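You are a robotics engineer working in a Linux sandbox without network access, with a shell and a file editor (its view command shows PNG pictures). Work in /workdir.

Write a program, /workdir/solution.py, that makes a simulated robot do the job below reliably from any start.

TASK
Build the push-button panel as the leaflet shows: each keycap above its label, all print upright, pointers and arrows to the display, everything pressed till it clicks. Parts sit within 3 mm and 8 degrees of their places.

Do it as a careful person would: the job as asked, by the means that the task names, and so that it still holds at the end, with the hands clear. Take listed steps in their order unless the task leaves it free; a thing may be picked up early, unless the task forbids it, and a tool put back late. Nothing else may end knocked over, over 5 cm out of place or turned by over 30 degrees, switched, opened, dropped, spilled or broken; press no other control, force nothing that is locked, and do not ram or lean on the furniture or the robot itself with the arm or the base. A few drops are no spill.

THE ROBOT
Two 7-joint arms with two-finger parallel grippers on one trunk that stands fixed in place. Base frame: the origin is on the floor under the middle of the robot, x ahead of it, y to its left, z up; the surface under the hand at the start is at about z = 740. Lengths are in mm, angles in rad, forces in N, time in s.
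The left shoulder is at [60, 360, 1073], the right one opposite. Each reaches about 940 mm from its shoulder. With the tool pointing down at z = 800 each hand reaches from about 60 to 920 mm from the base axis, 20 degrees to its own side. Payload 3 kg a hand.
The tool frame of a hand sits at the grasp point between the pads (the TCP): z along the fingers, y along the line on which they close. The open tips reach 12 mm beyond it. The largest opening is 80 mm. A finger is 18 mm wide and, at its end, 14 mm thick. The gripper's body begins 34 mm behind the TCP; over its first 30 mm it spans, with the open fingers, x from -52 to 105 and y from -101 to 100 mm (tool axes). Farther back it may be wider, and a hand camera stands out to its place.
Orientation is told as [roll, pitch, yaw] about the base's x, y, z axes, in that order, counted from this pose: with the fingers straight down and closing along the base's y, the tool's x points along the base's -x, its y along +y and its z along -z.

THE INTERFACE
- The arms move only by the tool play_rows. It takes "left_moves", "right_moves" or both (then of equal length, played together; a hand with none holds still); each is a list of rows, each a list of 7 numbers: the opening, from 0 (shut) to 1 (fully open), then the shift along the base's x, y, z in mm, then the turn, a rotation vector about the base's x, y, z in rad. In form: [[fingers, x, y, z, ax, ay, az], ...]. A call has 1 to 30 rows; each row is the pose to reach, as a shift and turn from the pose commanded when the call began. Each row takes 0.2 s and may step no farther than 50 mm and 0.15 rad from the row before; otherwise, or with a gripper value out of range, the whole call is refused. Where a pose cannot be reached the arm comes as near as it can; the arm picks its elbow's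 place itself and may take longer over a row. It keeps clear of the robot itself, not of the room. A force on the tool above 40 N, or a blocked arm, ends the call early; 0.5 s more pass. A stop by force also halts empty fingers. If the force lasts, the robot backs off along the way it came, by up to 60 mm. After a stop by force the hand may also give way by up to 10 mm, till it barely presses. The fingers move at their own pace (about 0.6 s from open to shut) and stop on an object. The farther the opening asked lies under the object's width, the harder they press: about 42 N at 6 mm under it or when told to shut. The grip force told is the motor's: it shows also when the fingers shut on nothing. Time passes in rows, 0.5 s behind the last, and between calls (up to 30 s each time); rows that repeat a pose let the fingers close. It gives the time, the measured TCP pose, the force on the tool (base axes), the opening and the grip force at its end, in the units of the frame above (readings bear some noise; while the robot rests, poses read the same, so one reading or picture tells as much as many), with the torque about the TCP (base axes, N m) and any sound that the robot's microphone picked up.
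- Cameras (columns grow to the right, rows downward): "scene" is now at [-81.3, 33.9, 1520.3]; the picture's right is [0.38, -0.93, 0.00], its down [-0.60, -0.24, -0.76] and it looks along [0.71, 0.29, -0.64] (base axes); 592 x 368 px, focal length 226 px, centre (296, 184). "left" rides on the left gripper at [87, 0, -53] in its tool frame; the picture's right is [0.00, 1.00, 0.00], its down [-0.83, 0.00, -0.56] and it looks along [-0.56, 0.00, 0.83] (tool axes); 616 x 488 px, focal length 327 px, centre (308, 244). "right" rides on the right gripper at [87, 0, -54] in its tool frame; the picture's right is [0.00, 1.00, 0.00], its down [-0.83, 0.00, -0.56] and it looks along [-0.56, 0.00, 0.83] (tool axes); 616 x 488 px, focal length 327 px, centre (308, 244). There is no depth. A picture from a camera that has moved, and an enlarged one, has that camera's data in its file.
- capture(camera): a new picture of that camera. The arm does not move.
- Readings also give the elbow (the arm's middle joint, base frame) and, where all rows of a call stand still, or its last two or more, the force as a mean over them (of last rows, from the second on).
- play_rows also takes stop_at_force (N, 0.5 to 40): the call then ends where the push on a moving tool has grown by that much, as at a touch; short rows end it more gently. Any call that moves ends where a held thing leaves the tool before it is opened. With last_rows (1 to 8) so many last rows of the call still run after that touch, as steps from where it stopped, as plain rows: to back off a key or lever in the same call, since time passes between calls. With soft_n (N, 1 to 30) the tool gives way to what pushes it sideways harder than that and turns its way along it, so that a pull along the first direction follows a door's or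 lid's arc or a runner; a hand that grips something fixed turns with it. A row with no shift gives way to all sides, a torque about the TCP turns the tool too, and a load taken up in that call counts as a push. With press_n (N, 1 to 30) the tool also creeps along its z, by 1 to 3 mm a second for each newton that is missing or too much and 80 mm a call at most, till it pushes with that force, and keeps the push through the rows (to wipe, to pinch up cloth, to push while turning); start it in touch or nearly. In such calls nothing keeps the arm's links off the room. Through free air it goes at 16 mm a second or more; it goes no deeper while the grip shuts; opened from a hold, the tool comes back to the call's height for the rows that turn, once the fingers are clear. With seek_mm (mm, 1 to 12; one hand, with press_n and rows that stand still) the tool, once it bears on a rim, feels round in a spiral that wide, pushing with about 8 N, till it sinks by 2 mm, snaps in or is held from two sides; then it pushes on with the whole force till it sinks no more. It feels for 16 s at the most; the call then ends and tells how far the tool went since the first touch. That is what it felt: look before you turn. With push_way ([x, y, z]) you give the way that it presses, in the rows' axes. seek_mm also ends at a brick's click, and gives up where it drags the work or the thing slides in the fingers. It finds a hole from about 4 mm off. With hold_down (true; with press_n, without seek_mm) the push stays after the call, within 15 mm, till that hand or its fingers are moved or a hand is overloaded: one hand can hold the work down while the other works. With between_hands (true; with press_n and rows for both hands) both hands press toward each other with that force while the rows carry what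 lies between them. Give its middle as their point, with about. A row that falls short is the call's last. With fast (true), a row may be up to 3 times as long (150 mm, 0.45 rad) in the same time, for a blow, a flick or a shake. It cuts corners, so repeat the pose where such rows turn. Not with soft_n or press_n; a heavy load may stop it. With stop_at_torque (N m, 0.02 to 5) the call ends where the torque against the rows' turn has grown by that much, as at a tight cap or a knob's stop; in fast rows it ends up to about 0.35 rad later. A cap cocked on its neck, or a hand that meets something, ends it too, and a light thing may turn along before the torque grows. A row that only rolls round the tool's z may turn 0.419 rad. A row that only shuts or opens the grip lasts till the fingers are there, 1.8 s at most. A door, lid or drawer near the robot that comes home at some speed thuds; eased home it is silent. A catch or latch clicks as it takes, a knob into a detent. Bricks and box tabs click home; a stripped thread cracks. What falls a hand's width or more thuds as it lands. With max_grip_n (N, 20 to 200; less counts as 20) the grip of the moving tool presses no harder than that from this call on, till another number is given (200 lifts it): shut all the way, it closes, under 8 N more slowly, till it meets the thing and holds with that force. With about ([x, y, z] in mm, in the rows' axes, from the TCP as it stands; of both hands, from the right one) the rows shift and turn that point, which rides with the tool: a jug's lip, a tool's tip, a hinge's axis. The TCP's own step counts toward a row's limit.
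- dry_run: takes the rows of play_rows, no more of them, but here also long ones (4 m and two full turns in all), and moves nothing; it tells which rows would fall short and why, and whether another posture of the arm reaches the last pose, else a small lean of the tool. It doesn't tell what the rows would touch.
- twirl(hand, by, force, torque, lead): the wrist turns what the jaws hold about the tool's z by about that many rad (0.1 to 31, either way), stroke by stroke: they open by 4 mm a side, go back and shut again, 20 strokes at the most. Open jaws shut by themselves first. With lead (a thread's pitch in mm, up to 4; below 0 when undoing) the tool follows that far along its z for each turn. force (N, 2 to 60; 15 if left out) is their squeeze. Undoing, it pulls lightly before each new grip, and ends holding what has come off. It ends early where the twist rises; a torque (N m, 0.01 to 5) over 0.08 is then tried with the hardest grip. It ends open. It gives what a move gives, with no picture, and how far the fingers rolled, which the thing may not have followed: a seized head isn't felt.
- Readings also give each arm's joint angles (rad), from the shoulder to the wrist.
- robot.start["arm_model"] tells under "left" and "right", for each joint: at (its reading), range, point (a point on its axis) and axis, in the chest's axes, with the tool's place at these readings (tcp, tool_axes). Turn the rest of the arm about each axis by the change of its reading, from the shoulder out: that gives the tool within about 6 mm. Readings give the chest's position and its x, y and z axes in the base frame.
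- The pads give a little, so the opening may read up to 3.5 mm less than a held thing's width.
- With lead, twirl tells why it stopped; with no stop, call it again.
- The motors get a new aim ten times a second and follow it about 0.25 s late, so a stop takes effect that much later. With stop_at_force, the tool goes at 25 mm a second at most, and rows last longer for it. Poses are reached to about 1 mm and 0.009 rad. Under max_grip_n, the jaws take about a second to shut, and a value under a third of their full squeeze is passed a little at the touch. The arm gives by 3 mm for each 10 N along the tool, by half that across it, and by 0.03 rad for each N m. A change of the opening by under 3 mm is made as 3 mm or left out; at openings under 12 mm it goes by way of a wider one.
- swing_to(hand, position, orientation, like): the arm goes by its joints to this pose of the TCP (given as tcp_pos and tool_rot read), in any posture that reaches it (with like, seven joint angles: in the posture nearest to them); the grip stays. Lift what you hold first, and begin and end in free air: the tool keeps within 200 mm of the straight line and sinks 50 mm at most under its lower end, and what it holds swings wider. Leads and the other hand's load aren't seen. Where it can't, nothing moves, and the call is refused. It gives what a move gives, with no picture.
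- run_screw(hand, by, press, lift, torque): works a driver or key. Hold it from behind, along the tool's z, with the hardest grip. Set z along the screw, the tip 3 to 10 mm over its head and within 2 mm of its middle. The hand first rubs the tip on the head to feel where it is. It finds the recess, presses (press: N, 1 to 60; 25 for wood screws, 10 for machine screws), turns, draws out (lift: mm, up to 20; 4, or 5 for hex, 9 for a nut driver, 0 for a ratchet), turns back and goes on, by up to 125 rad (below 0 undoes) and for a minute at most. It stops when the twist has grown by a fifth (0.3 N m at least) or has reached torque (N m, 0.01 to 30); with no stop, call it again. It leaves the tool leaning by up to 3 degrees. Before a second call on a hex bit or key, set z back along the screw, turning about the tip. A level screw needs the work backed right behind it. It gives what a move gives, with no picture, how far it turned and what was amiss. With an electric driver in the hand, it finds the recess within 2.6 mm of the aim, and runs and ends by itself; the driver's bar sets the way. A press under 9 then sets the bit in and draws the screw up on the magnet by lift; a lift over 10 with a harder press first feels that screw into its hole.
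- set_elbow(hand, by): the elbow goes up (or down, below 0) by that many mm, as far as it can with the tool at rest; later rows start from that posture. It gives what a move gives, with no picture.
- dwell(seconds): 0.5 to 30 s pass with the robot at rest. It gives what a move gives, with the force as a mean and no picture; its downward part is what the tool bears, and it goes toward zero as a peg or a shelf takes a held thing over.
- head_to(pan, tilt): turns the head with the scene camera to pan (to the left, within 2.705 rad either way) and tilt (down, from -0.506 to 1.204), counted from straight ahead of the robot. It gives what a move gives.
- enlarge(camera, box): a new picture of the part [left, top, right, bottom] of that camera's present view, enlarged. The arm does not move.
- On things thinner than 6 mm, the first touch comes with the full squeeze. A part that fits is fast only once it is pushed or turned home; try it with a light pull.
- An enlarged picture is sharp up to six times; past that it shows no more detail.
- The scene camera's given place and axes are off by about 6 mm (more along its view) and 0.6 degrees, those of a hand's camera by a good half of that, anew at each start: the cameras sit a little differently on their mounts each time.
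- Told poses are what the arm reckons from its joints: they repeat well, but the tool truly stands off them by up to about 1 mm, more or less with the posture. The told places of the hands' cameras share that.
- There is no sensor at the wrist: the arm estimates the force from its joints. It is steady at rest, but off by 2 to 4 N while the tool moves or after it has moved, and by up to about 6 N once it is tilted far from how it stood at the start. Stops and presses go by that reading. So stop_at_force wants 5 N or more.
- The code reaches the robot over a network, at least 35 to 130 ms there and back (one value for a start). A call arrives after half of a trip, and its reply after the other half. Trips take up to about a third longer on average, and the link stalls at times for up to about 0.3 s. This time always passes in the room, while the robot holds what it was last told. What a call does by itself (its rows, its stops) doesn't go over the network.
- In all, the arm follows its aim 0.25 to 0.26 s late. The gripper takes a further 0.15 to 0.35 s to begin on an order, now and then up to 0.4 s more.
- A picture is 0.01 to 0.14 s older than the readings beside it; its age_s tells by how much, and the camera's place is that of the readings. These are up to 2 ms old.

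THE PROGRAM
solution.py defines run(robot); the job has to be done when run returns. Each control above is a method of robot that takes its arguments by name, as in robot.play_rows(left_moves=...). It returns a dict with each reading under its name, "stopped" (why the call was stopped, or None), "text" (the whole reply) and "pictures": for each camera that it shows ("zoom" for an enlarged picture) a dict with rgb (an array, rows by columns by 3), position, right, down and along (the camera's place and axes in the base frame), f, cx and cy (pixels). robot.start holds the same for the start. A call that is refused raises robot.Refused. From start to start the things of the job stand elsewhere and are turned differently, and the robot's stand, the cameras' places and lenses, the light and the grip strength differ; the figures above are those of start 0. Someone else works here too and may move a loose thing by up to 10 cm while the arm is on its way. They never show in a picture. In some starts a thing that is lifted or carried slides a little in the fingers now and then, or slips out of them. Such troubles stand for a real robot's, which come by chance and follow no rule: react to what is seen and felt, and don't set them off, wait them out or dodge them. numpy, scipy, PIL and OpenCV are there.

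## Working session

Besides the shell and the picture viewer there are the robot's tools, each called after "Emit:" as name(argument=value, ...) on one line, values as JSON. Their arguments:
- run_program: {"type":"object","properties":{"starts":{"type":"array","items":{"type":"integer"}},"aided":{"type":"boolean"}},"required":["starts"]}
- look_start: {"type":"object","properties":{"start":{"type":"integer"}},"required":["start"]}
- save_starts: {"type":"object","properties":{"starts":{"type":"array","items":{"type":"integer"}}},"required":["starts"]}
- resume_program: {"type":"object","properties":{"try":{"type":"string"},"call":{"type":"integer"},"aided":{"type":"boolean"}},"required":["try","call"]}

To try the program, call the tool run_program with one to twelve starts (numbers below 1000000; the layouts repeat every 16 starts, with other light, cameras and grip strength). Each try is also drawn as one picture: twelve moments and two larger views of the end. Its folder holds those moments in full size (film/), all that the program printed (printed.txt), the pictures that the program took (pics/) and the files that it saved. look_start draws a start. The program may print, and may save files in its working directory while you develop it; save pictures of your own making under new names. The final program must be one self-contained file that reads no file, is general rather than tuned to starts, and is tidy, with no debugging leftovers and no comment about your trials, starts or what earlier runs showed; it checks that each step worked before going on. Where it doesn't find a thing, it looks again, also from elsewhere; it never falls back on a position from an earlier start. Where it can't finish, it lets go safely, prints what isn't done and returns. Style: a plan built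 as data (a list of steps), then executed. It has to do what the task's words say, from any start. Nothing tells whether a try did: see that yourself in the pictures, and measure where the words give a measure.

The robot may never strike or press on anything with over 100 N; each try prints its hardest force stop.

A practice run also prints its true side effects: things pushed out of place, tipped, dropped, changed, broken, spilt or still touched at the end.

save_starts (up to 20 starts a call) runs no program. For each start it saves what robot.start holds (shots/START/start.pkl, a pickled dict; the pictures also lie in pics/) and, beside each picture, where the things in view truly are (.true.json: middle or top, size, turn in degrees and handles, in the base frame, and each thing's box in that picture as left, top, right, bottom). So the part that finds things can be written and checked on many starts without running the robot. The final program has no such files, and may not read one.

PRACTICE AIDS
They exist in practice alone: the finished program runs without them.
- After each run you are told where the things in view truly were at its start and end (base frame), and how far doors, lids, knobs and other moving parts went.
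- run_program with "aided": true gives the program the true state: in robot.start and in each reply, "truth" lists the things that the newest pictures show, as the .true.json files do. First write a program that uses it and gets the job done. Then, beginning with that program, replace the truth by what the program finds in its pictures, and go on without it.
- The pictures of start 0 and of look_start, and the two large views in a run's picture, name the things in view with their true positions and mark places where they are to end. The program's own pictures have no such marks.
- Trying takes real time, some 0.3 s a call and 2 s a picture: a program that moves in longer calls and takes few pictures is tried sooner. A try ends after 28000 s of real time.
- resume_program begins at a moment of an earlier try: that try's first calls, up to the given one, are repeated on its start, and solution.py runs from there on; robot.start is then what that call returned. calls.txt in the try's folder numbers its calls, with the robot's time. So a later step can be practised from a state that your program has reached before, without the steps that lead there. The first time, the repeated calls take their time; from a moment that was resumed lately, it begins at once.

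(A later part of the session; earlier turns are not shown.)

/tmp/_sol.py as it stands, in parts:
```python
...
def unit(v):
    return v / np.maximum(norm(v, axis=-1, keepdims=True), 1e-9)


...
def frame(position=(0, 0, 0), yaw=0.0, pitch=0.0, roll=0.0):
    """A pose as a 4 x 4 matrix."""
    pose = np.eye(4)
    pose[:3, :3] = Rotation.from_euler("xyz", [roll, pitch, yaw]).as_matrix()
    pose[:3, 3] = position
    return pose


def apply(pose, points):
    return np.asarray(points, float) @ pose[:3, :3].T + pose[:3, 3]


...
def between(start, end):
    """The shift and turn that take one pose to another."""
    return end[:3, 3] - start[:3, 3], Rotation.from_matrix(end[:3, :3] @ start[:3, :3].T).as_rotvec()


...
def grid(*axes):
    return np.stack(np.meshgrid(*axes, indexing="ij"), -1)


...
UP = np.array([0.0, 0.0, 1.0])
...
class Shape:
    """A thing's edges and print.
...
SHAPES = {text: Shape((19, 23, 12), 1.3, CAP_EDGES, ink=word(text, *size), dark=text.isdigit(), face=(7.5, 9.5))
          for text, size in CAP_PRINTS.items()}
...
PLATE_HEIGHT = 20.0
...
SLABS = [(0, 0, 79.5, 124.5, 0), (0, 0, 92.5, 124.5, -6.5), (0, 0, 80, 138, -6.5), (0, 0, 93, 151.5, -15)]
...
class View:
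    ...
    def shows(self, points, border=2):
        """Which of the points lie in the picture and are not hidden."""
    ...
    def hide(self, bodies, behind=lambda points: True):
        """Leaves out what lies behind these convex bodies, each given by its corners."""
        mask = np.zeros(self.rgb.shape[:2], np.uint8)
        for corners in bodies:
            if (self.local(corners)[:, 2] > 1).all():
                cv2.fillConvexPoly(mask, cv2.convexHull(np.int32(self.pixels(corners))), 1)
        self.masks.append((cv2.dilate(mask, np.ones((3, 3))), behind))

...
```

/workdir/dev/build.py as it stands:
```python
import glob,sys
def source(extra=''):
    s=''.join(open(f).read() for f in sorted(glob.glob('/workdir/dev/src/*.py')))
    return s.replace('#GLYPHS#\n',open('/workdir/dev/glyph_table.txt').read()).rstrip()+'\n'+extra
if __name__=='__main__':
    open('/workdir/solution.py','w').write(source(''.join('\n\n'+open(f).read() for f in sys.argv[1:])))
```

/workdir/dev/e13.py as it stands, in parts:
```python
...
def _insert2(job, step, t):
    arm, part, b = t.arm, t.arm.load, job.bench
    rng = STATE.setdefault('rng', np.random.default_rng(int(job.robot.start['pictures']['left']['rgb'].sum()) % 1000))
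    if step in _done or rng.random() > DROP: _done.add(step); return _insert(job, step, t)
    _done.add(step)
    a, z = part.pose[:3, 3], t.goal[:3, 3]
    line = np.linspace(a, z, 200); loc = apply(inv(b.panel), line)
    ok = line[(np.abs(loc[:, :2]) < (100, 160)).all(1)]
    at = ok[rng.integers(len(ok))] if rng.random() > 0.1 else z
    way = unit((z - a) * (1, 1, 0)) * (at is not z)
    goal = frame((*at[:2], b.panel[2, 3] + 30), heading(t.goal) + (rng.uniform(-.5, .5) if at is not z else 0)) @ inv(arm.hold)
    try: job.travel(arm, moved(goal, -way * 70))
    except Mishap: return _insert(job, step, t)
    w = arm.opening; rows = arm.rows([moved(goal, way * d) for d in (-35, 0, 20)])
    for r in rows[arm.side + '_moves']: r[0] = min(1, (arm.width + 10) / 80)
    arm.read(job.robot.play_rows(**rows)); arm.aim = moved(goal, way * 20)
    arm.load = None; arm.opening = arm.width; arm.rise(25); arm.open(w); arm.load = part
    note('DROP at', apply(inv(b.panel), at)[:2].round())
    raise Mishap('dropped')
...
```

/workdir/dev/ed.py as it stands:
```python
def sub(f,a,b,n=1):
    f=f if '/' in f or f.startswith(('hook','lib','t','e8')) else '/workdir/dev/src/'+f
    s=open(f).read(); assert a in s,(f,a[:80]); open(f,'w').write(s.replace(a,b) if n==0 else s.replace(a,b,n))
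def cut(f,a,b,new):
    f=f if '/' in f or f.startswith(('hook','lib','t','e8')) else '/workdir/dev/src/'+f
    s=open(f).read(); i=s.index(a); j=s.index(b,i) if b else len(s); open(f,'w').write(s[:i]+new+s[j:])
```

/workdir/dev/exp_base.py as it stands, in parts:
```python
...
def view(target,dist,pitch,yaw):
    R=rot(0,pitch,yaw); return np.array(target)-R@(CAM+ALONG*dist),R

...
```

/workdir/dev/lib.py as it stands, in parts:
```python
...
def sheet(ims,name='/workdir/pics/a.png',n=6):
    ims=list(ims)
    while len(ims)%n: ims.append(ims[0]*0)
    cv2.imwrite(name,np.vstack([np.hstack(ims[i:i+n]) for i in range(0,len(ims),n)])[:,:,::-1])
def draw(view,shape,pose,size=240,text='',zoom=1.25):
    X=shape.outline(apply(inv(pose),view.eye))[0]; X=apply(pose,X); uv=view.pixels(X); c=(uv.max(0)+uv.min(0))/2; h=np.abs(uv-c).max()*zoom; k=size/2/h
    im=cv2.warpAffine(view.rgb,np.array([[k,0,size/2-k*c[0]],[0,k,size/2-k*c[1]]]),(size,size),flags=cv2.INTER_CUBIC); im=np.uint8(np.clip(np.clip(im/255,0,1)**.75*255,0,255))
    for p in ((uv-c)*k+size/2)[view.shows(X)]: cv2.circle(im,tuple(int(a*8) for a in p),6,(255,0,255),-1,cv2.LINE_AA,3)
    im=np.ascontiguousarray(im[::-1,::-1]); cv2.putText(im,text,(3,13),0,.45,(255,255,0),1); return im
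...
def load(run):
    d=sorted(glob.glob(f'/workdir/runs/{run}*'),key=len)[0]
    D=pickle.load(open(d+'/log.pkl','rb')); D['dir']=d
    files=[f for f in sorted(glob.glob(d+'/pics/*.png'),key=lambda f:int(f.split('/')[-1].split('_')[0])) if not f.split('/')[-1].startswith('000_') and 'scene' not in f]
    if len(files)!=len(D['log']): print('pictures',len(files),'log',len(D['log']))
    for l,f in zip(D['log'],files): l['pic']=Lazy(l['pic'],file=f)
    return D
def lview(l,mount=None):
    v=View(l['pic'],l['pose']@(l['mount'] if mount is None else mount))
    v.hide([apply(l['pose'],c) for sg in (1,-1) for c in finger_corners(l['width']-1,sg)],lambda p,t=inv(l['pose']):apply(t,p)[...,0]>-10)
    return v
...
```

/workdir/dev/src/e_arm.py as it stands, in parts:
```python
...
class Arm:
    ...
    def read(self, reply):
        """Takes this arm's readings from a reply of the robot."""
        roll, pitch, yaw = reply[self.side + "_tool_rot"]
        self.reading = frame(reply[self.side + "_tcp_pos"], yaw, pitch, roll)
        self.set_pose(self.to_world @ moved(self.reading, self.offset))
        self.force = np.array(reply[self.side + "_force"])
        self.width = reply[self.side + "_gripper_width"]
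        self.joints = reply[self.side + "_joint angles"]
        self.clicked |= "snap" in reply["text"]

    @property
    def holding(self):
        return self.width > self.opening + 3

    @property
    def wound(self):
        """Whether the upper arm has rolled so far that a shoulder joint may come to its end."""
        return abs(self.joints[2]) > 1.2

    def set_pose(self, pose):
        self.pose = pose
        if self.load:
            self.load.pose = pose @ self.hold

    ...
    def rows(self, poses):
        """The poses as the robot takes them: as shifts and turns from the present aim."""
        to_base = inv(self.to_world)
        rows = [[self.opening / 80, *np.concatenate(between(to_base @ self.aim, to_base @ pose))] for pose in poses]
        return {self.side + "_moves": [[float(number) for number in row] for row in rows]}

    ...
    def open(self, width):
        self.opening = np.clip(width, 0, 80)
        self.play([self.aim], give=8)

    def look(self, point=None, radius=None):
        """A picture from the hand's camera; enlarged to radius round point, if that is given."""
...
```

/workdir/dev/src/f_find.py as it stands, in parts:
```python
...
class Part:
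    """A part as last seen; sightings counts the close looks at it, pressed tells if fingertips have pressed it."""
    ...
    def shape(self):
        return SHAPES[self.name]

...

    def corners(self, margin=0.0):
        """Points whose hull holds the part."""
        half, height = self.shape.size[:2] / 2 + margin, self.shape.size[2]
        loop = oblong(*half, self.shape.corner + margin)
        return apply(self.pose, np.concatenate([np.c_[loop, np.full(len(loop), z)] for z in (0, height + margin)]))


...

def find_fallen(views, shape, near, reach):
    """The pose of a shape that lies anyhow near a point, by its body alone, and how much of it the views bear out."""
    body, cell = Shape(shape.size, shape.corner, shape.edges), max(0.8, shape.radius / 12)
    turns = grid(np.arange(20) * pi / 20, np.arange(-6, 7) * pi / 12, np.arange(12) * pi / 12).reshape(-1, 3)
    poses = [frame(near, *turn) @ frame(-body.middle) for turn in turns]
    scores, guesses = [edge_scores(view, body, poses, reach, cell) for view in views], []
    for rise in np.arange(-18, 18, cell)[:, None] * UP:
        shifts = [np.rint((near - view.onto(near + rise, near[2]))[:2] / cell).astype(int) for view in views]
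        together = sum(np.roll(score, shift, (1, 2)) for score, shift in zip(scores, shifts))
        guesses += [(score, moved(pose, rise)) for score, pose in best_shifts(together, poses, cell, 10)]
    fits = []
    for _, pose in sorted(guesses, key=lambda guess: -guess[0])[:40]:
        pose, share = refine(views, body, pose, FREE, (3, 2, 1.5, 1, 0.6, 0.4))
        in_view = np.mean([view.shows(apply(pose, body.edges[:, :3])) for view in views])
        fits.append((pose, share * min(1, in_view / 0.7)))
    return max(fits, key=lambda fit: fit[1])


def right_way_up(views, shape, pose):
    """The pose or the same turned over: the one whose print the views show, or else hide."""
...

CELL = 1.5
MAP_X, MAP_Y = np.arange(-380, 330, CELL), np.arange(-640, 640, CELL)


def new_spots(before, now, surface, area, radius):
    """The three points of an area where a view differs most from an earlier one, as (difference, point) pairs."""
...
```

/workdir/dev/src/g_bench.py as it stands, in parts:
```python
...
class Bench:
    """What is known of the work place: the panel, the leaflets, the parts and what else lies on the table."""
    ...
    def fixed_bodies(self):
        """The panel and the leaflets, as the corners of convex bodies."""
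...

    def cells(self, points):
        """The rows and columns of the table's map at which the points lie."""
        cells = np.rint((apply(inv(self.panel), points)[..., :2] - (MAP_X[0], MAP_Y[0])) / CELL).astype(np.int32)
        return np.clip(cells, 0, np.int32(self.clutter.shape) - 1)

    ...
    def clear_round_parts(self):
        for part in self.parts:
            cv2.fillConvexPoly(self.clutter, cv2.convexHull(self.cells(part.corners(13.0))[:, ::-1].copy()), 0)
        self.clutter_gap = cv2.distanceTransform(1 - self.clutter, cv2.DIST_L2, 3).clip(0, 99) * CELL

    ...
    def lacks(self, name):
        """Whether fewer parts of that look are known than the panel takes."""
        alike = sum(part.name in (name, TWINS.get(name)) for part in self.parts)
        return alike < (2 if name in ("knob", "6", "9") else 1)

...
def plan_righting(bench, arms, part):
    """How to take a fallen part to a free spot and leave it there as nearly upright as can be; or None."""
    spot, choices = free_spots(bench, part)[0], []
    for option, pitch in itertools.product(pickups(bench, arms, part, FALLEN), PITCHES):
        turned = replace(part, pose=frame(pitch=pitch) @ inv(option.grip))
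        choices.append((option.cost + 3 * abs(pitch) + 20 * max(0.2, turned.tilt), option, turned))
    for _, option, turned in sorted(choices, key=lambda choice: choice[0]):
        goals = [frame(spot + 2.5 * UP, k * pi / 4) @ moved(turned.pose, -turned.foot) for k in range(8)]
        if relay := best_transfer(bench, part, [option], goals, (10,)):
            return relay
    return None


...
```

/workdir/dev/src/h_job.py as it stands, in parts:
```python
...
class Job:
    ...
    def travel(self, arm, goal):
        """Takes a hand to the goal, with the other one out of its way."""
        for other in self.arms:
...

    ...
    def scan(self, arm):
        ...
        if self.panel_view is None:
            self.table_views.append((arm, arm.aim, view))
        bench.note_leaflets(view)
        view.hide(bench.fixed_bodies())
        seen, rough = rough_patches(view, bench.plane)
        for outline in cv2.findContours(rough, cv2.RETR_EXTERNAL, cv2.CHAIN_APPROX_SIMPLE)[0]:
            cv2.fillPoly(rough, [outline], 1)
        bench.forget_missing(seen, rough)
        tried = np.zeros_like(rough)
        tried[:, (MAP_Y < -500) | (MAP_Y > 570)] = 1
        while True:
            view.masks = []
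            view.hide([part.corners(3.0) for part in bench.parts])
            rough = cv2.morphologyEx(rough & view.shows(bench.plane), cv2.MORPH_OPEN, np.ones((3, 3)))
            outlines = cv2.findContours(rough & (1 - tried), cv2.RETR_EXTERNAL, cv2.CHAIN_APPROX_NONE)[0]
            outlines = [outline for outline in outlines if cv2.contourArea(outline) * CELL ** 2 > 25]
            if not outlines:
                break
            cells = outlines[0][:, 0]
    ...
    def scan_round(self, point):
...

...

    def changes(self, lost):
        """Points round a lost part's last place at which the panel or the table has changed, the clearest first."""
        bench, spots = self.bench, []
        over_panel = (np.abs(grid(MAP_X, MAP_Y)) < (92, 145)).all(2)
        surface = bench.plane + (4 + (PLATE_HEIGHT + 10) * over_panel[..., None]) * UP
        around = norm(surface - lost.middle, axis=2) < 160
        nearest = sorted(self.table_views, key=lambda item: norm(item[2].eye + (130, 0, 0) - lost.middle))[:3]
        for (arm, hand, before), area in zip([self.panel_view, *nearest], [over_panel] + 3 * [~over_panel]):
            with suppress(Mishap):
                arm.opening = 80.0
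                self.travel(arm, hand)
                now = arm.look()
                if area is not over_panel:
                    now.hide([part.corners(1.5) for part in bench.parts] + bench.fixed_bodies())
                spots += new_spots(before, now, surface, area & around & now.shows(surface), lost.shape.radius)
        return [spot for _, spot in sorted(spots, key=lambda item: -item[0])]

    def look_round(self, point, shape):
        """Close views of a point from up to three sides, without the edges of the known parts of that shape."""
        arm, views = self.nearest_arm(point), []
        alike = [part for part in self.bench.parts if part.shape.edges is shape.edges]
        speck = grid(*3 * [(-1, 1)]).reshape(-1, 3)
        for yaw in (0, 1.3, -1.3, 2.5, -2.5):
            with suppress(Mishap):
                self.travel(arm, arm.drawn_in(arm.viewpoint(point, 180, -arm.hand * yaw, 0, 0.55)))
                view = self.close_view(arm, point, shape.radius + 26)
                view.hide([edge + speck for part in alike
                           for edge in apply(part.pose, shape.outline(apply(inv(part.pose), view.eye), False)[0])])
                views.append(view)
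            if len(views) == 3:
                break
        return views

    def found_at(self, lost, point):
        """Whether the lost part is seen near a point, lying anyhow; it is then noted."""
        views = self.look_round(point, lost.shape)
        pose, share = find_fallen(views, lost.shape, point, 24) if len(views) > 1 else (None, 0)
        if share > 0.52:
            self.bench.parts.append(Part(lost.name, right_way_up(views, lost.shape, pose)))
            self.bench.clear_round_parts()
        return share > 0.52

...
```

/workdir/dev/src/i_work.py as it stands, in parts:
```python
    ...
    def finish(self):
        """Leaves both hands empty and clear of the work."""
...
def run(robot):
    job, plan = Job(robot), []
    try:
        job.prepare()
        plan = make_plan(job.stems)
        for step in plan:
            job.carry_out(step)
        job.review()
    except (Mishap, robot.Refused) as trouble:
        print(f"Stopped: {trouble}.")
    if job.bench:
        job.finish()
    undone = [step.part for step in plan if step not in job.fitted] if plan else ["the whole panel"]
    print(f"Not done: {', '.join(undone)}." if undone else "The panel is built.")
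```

```bash
cd /workdir/dev; cat > t48.py <<'E'
from lib import *
D=load('032_start49'); L=D['log']; ims=[]
ks=[i for i,l in enumerate(L) if l.get('fallen') and l['step']=='7' and 'near' in l][:4]
for i in [i for i,l in enumerate(L) if l['step']=='7' and l['tag']=='changes'][:2]:
    ims.append(cv2.resize(np.ascontiguousarray(L[i]['pic']['rgb'][::-1,::-1]),(300,300)))
ims.append(ims[0]*0)
for i in ks[:3]:
    name,pose,n=L[i]['fallen']; print(i,n,L[i]['near'],apply(pose,SHAPES[name].middle))
    for l in L[i-2:i+1]: sh=SHAPES[name]; ims.append(draw(lview(l),Shape(sh.size,sh.corner,sh.edges),pose,300,f'{i}',2.6))
D=load('032_start47'); L=D['log']
idx=[i for i,l in enumerate(L) if l['step']=='knob' and l['tag']=='scan' and not l['args']][-10:]
for i in (idx[2],idx[3],idx[8]): ims.append(cv2.resize(np.ascontiguousarray(L[i]['pic']['rgb'][::-1,::-1]),(300,300)))
sheet(ims,n=5)
E
python t48.py; awk '/^== 7/{p=1} p' ../runs/032_start49/notes.txt | grep "^find_f\|^plan_t" | cut -c1-120 | head -12
```

```text
403 3 [603.75  38.05 748.82] [627.56  12.99 748.81]
406 3 [605.18  59.06 748.82] [627.71  52.31 748.22]
416 3 [605.25  39.56 748.82] [629.19  37.11 747.9 ]
plan_transfer 7 [ 583.15 -199.78  739.82] [  -0.    -0.  -111.7] ('left', '[ 0.   0.  13.6] [0. 0. 0.]', 12, 6, np.float
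find_fallen 3 [603.75  38.05 748.82] [627.56  12.99 748.81] 0.41
find_fallen 3 [605.18  59.06 748.82] [627.71  52.31 748.22] 0.53
plan_transfer 7 [622.17  52.28 745.91] [-3.  67.3 -3. ] None
find_fallen 3 [605.25  39.56 748.82] [629.19  37.11 747.9 ] 0.52
plan_transfer 7 [623.43  37.08 746.24] [ 69.8 -36.4 102.7] None
find_fallen 3 [600.47 116.04 748.82] [609.15  91.4  768.78] 0.38
find_fallen 3 [603.34 152.05 748.82] [625.22 164.63 753.99] 0.53
plan_transfer 7 [619.44 164.58 752.4 ] [ 72.  -31.2 100. ] ('left', '[ 7.7  12.    3.37] [-177.3   79.5 -120. ]', 12, 10
find_fallen 3 [603.73  44.05 748.82] [628.44  29.06 747.63] 0.46
find_fallen 3 [605.15  65.06 748.82] [628.97  88.97 748.29] 0.5
find_fallen 3 [602.3   23.05 748.82] [624.86  31.03 754.42] 0.57
```

View /workdir/pics/a.png

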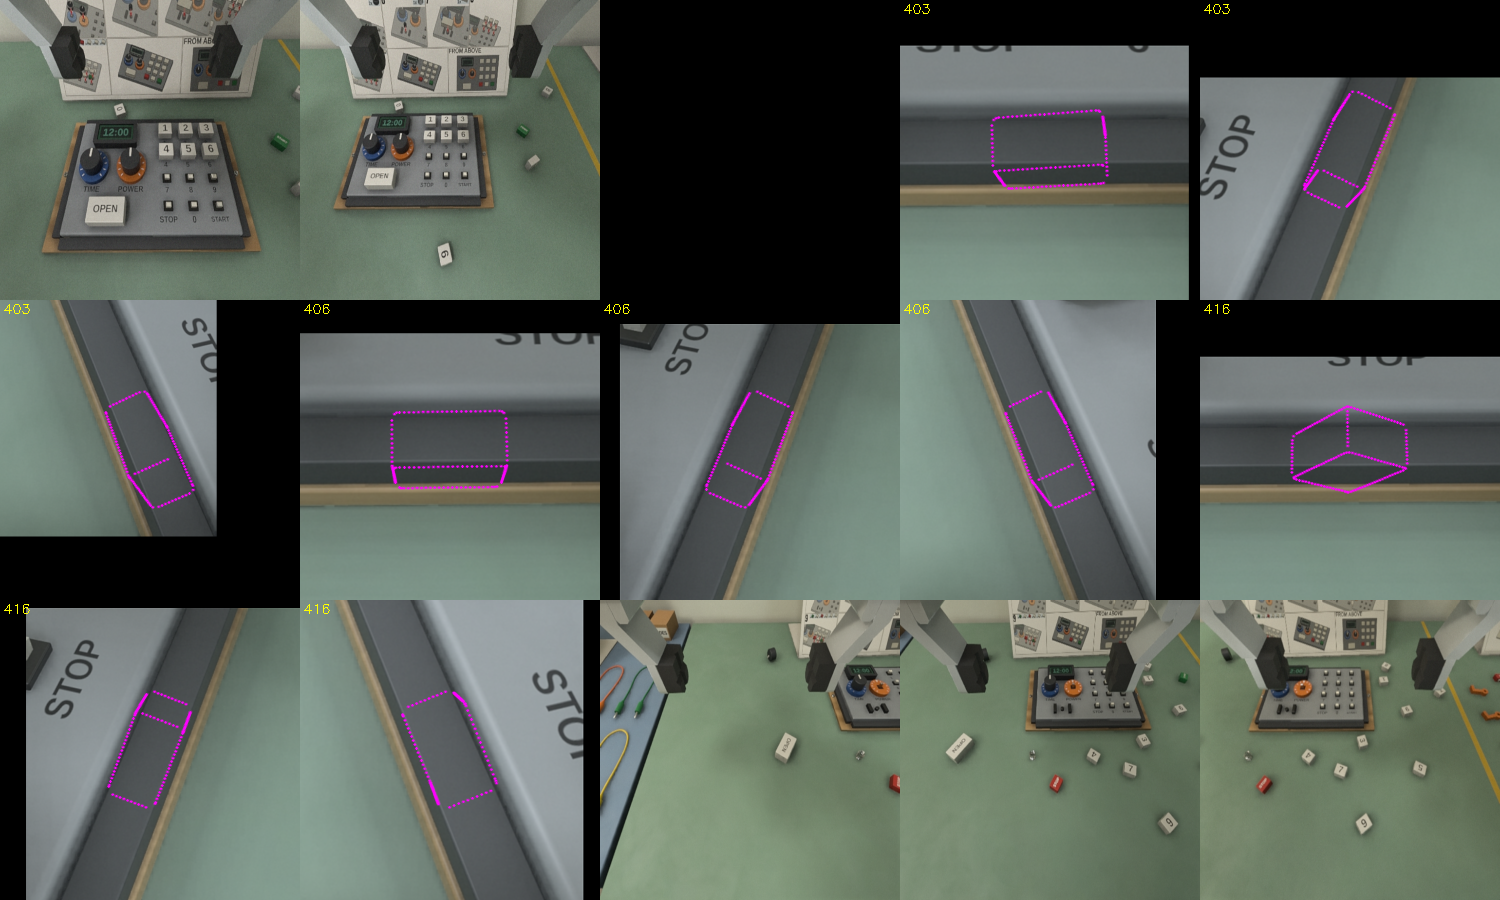

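```bash
cd /workdir/dev; cp -r src src_before_wide; python - <<'E'
from ed import *
sub('e_arm.py','[[self.opening / 80, *np','[[min(1, self.opening / 80), *np') if False else None
cut('e_arm.py','''        to_base = inv(self.to_world)
        rows =''','''        return {self.side''','''        to_base, fingers = inv(self.to_world), np.clip(self.opening / 80, 0, 1)
        rows = [[fingers, *np.concatenate(between(to_base @ self.aim, to_base @ pose))] for pose in poses]
''')
sub('e_arm.py','self.opening = np.clip(width, 0, 80)','self.opening = np.clip(width, 0, 80)')
sub('f_find.py','''def find_fallen(views, shape, near, reach):
    """The pose of a shape that lies anyhow near a point, by its body alone, and how much of it the views bear out."""''','''def find_fallen(views, shape, near, reach, ground):
    """The pose of a shape that lies anyhow near a point, by its body alone, and how much of it the views bear out.

    ground gives the height of the firm surface under points.
    """''')
sub('f_find.py','''        in_view = np.mean([view.shows(apply(pose, body.edges[:, :3])) for view in views])
        fits.append((pose, share * min(1, in_view / 0.7)))''','''        points = apply(pose, body.edges[:, :3])
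        in_view = np.mean([view.shows(points) for view in views])
        fits.append((pose, share * min(1, in_view / 0.7) * (points[:, 2] > ground(points) - 4).all()))''')
sub('f_find.py','''    def corners(self, margin=0.0):''','''    @property
    def topple(self):
        """Its tilt as if it were a cube: under 45 degrees it settles upright, over 135 upside down."""
        return np.arccos(np.clip(unit(self.pose[2, :3] / self.shape.size)[2], -1, 1))

    def corners(self, margin=0.0):''')
sub('g_bench.py','20 * max(0.2, turned.tilt)','30 * max(0.15, turned.topple)')
sub('g_bench.py','''    def cells(self, points):''','''    def ground(self, points):
        """The height of the table or the panel's slabs under the points."""
        local = np.abs(apply(inv(self.panel), points)[..., :2])
        tops = [np.where((local < (a - 3, b - 3)).all(-1), top, -PLATE_HEIGHT) for _, _, a, b, top in SLABS]
        return self.panel[2, 3] + np.max(tops, axis=0)

    def cells(self, points):''')
cut('h_job.py','''    def changes(self''','''    def look_round''','''    def changes(self, lost):
        """Points at which the panel or the table has changed, those likeliest to be the lost part first."""
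        bench, spots = self.bench, []
        over_panel = (np.abs(grid(MAP_X, MAP_Y)) < (92, 145)).all(2)
        surface = bench.plane + (4 + (PLATE_HEIGHT + 10) * over_panel[..., None]) * UP
        for earlier in [self.panel_view, *self.table_views]:
            arm, hand, before = earlier
            with suppress(Mishap):
                arm.opening = 80.0
                self.travel(arm, hand)
                now, area = arm.look(), over_panel
                if earlier is not self.panel_view:
                    now.hide([part.corners(1.5) for part in bench.parts] + bench.fixed_bodies())
                    area = WORK_AREA & (unit(now.eye - surface)[..., 2] > 0.55)
                spots += new_spots(before, now, surface, area & now.shows(surface), lost.shape.radius)
        points = []
        for _, point in sorted(spots, key=lambda spot: -spot[0] / (200 + norm(spot[1] - lost.middle))):
            if all(norm(point - other) > 12 for other in points):
                points.append(point)
        return points

''')
cut('h_job.py','''    def found_at''',None,'''    def search_at(self, lost, points):
        """Looks closely at the points for the lost part, lying anyhow; notes it if it is seen."""
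        best, found = 0.52, None
        for point in points:
            views = self.look_round(point, lost.shape)
            pose, share = find_fallen(views, lost.shape, point, 24, self.bench.ground) if views[1:] else (None, 0)
            if share > best:
                best, found = share, Part(lost.name, right_way_up(views, lost.shape, pose))
            if share > 0.68:
                break
        if found:
            self.bench.parts.append(found)
            self.bench.clear_round_parts()

    def find_again(self, lost):
        """Looks for a lost part; right at its last place first, if it has been lost there before."""
        if sum(norm(other.middle - lost.middle) < 10 for other in self.losses) > 1:
            self.search_at(lost, [lost.middle])
        if self.bench.lacks(lost.name):
            self.scan_round(lost.middle)
        if self.bench.lacks(lost.name):
            self.search_at(lost, self.changes(lost)[:10])

''')
sub('f_find.py','''np.arange(-640, 640, CELL)
''','''np.arange(-640, 640, CELL)
WORK_AREA = np.abs(grid(MAP_X, MAP_Y)[..., 1] - 35) <= 535
''')
sub('h_job.py','''        tried = np.zeros_like(rough)
        tried[:, (MAP_Y < -500) | (MAP_Y > 570)] = 1
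''','''        tried = np.uint8(~WORK_AREA)
''')
sub('f_find.py','''CELL = 1.5
''','''# The map of the table, in the panel's frame.
CELL = 1.5
''')
sub('i_work.py','''    if job.bench:
        job.finish()
''','''    if job.bench:
        with suppress(robot.Refused):
            job.finish()
''')
s=open('e13.py').read()
s=s.replace("arm.opening = arm.width;","arm.opening = min(80, arm.width);")
open('e13.py','w').write(s)
E
python lint.py | head -3
cat > t49.py <<'E'
from t38 import *
for run in sys.argv[1:]:
    D=load(run); L=D['log']; b=Bench(D['panel']); out=[]
    for i,l in enumerate(L):
        if not(l.get('fallen') and 'near' in l): continue
        name,pose,n=l['fallen']; sh=SHAPES[name]; P=apply(pose,sh.edges[:,:3])
        out.append(f"{name[:4]}:{(P[:,2]-b.ground(P)).min():.0f}")
    fs=[x.split()[-1] for x in open(D['dir']+'/notes.txt') if x.startswith('find_fallen')]
    print(run,len(out),len(fs),' '.join(f'{o}/{f}' for o,f in zip(out,fs) if float(f)>.44))
E
python t49.py 029_start4 032_start46 032_start47 032_start49
```

```text
unused ['run']
no docstring ['camera_pose', 'run', 'errors']
1773 lines; long [] trailing []
029_start4 27 27 disp:-0/0.63 beze:0/0.6 oran:0/0.75 oran:0/0.84 knob:14/0.72 knob:1/0.81 knob:0/0.65 OPEN:1/0.75 OPEN:1/0.8 OPEN:1/0.97 OPEN:1/0.94 2:1/0.73 2:2/0.94 3:2/0.96 4:1/0.95 4:1/0.79 5:1/0.91 6:1/0.82 6:1/0.95 8:1/0.81 8:2/0.89 STOP:1/0.93 0:2/0.84 STAR:1/0.99 STAR:1/0.91 STAR:2/0.95
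032_start46 33 33 beze:-0/0.75 blue:-0/0.79 blue:0/0.92 knob:1/0.71 knob:1/0.73 knob:0/0.67 OPEN:1/0.93 OPEN:2/0.93 OPEN:1/0.93 OPEN:1/0.91 1:5/0.83 2:1/0.82 3:2/0.79 3:1/0.8 3:1/0.85 4:1/0.79 4:1/0.97 4:1/0.88 5:1/0.83 5:1/0.83 5:1/0.86 6:1/0.7 6:1/0.82 6:1/0.92 7:2/0.92 7:1/0.92 7:1/0.96 8:1/0.94 8:1/0.83 9:5/0.96 STAR:2/0.96 STAR:1/0.77 STAR:1/0.76
032_start47 41 41 disp:1/0.87 disp:0/0.83 disp:1/0.81 disp:1/0.78 disp:-3/0.46 disp:1/0.8 disp:0/0.94 disp:-3/0.51 disp:1/0.92 disp:-2/0.48 disp:1/0.91 beze:0/0.91 blue:1/0.94 blue:-0/0.88 oran:0/0.9 oran:0/0.81
032_start49 40 40 disp:1/0.77 beze:-0/0.82 beze:0/0.7 blue:0/0.83 blue:0/0.86 oran:0/0.92 knob:10/0.85 knob:2/0.78 knob:1/0.81 knob:1/0.75 OPEN:1/0.86 OPEN:1/0.93 1:1/0.96 1:1/0.96 2:1/0.87 2:1/0.9 3:1/0.93 3:0/0.87 3:1/0.96 5:1/0.93 5:2/0.78 6:1/0.94 7:-15/0.53 7:-23/0.52 7:-13/0.53 7:-15/0.46 7:-19/0.5 7:-7/0.57 7:-12/0.48 7:-10/0.61 7:-10/0.66 7:-11/0.63 7:-14/0.56 7:-17/0.59 7:-10/0.58 7:-18/0.59 7:-17/0.64 7:-11/0.64
```

```bash
cd /workdir/dev; ls; wc -l src/*; cat build.py; cat e13.py; cat drops.sh
```

```text
ba1.pkl
ba1.py
ba2.pkl
ba2.py
brief.sh
build.py
dims.py
dims2.py
drops.sh
e1.py
e10.py
e11.py
e12.py
e13.py
e2.py
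e3.py
e4.py
e5.py
e6.py
e7.py
e8.py
e9.py
ed.py
ends.py
exp_base.py
fitdims.py
fitparts.py
fitparts2.py
full.sh
geo.py
glyph_table.old
glyph_table.txt
glyphs.pkl
glyphs.py
glyphs2.py
hook.py
leaf.py
lib.py
lint.py
mkglyphs.py
odd.sh
parts.pkl
runs16.py
src
src_before_fallen
src_before_vote
src_before_wide
t1.pkl
t1.py
t10.py
t11.py
t12.py
t13.py
t14.py
t15.py
t16.py
t17.py
t18.py
t19.py
t2.py
t20.py
t21.py
t22.py
t23.py
t24.py
t25.py
t26.py
t27.py
t28.py
t29.py
t3.py
t30.py
t31.py
t32.py
t33.py
t34.py
t35.py
t36.py
t37.py
t38.py
t39.py
t4.py
t40.py
t41.py
t42.py
t43.py
t44.py
t45.py
t46.py
t47.py
t48.py
t49.py
t5.py
t6.py
t7.py
t8.py
t9.py
   21 src/a_head.py
   43 src/b_geometry.py
  210 src/c_shapes.py
  170 src/d_vision.py
  202 src/e_arm.py
  214 src/f_find.py
  306 src/g_bench.py
  280 src/h_job.py
  276 src/i_work.py
 1722 total
import glob,sys
def source(extra=''):
    s=''.join(open(f).read() for f in sorted(glob.glob('/workdir/dev/src/*.py')))
    return s.replace('#GLYPHS#\n',open('/workdir/dev/glyph_table.txt').read()).rstrip()+'\n'+extra
if __name__=='__main__':
    open('/workdir/solution.py','w').write(source(''.join('\n\n'+open(f).read() for f in sys.argv[1:])))
_insert = Job.insert
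_done = set()
def _insert2(job, step, t):
    arm, part, b = t.arm, t.arm.load, job.bench
    rng = STATE.setdefault('rng', np.random.default_rng(int(job.robot.start['pictures']['left']['rgb'].sum()) % 1000))
    if step in _done or rng.random() > DROP: _done.add(step); return _insert(job, step, t)
    _done.add(step)
    a, z = part.pose[:3, 3], t.goal[:3, 3]
    line = np.linspace(a, z, 200); loc = apply(inv(b.panel), line)
    ok = line[(np.abs(loc[:, :2]) < (100, 160)).all(1)]
    at = ok[rng.integers(len(ok))] if rng.random() > 0.1 else z
    way = unit((z - a) * (1, 1, 0)) * (at is not z)
    goal = frame((*at[:2], b.panel[2, 3] + 30), heading(t.goal) + (rng.uniform(-.5, .5) if at is not z else 0)) @ inv(arm.hold)
    try: job.travel(arm, moved(goal, -way * 70))
    except Mishap: return _insert(job, step, t)
    w = arm.opening; rows = arm.rows([moved(goal, way * d) for d in (-35, 0, 20)])
    for r in rows[arm.side + '_moves']: r[0] = min(1, (arm.width + 10) / 80)
    arm.read(job.robot.play_rows(**rows)); arm.aim = moved(goal, way * 20)
    arm.load = None; arm.opening = min(80, arm.width); arm.rise(25); arm.open(w); arm.load = part
    note('DROP at', apply(inv(b.panel), at)[:2].round())
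    raise Mishap('dropped')
Job.insert = _insert2
_carry3 = Job.carry_out
def _carry4(job, step):
    try: _carry3(job, step)
    except Mishap as e:
        note('FAILED', step.part, e); raise
Job.carry_out = _carry4
DROP = 1.0

_choose = Job.choose
def _choose2(job, step):
    if STATE.get('nf', 0) > 1: STATE['nf'] = 0; raise job.robot.Refused('test ends')
    try: return _choose(job, step)
    except Mishap as e:
        if 'not found' in str(e): STATE['nf'] = STATE.get('nf', 0) + 1
        raise
Job.choose = _choose2
#!/bin/bash
# one line per step of a drop test
awk '/^== /{printf "\n%s:",$2; next} /^DROP/{printf " DROP%s%s",$3,$4$5; next} /^find_fallen/{printf " f%s",$NF; next} /^right_way_up/{printf "/t%s",$NF; next} /^plan_righting/{printf " R>%s",$NF; next} /^plan_transfer.*None/{printf " NOWAY"; next} /^pick True/{printf " pick"; next} /^pick False/{printf " replan"; next} /^  ! (attempt|free_hands|choose)/{m=$0; sub(/.*Mishap\(./,"",m); sub(/.\)$/,"",m); if (m!="dropped") printf " !(%s)",m; next} /^press/{printf " press"; next} /^inspect/{printf " %s%s%s",$2,$3,$4; next} /^FAILED/{printf " FAILED"}' /workdir/runs/$1/notes.txt | sed 's/np.float64//g' | cut -c1-${2:-330}; echo
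```

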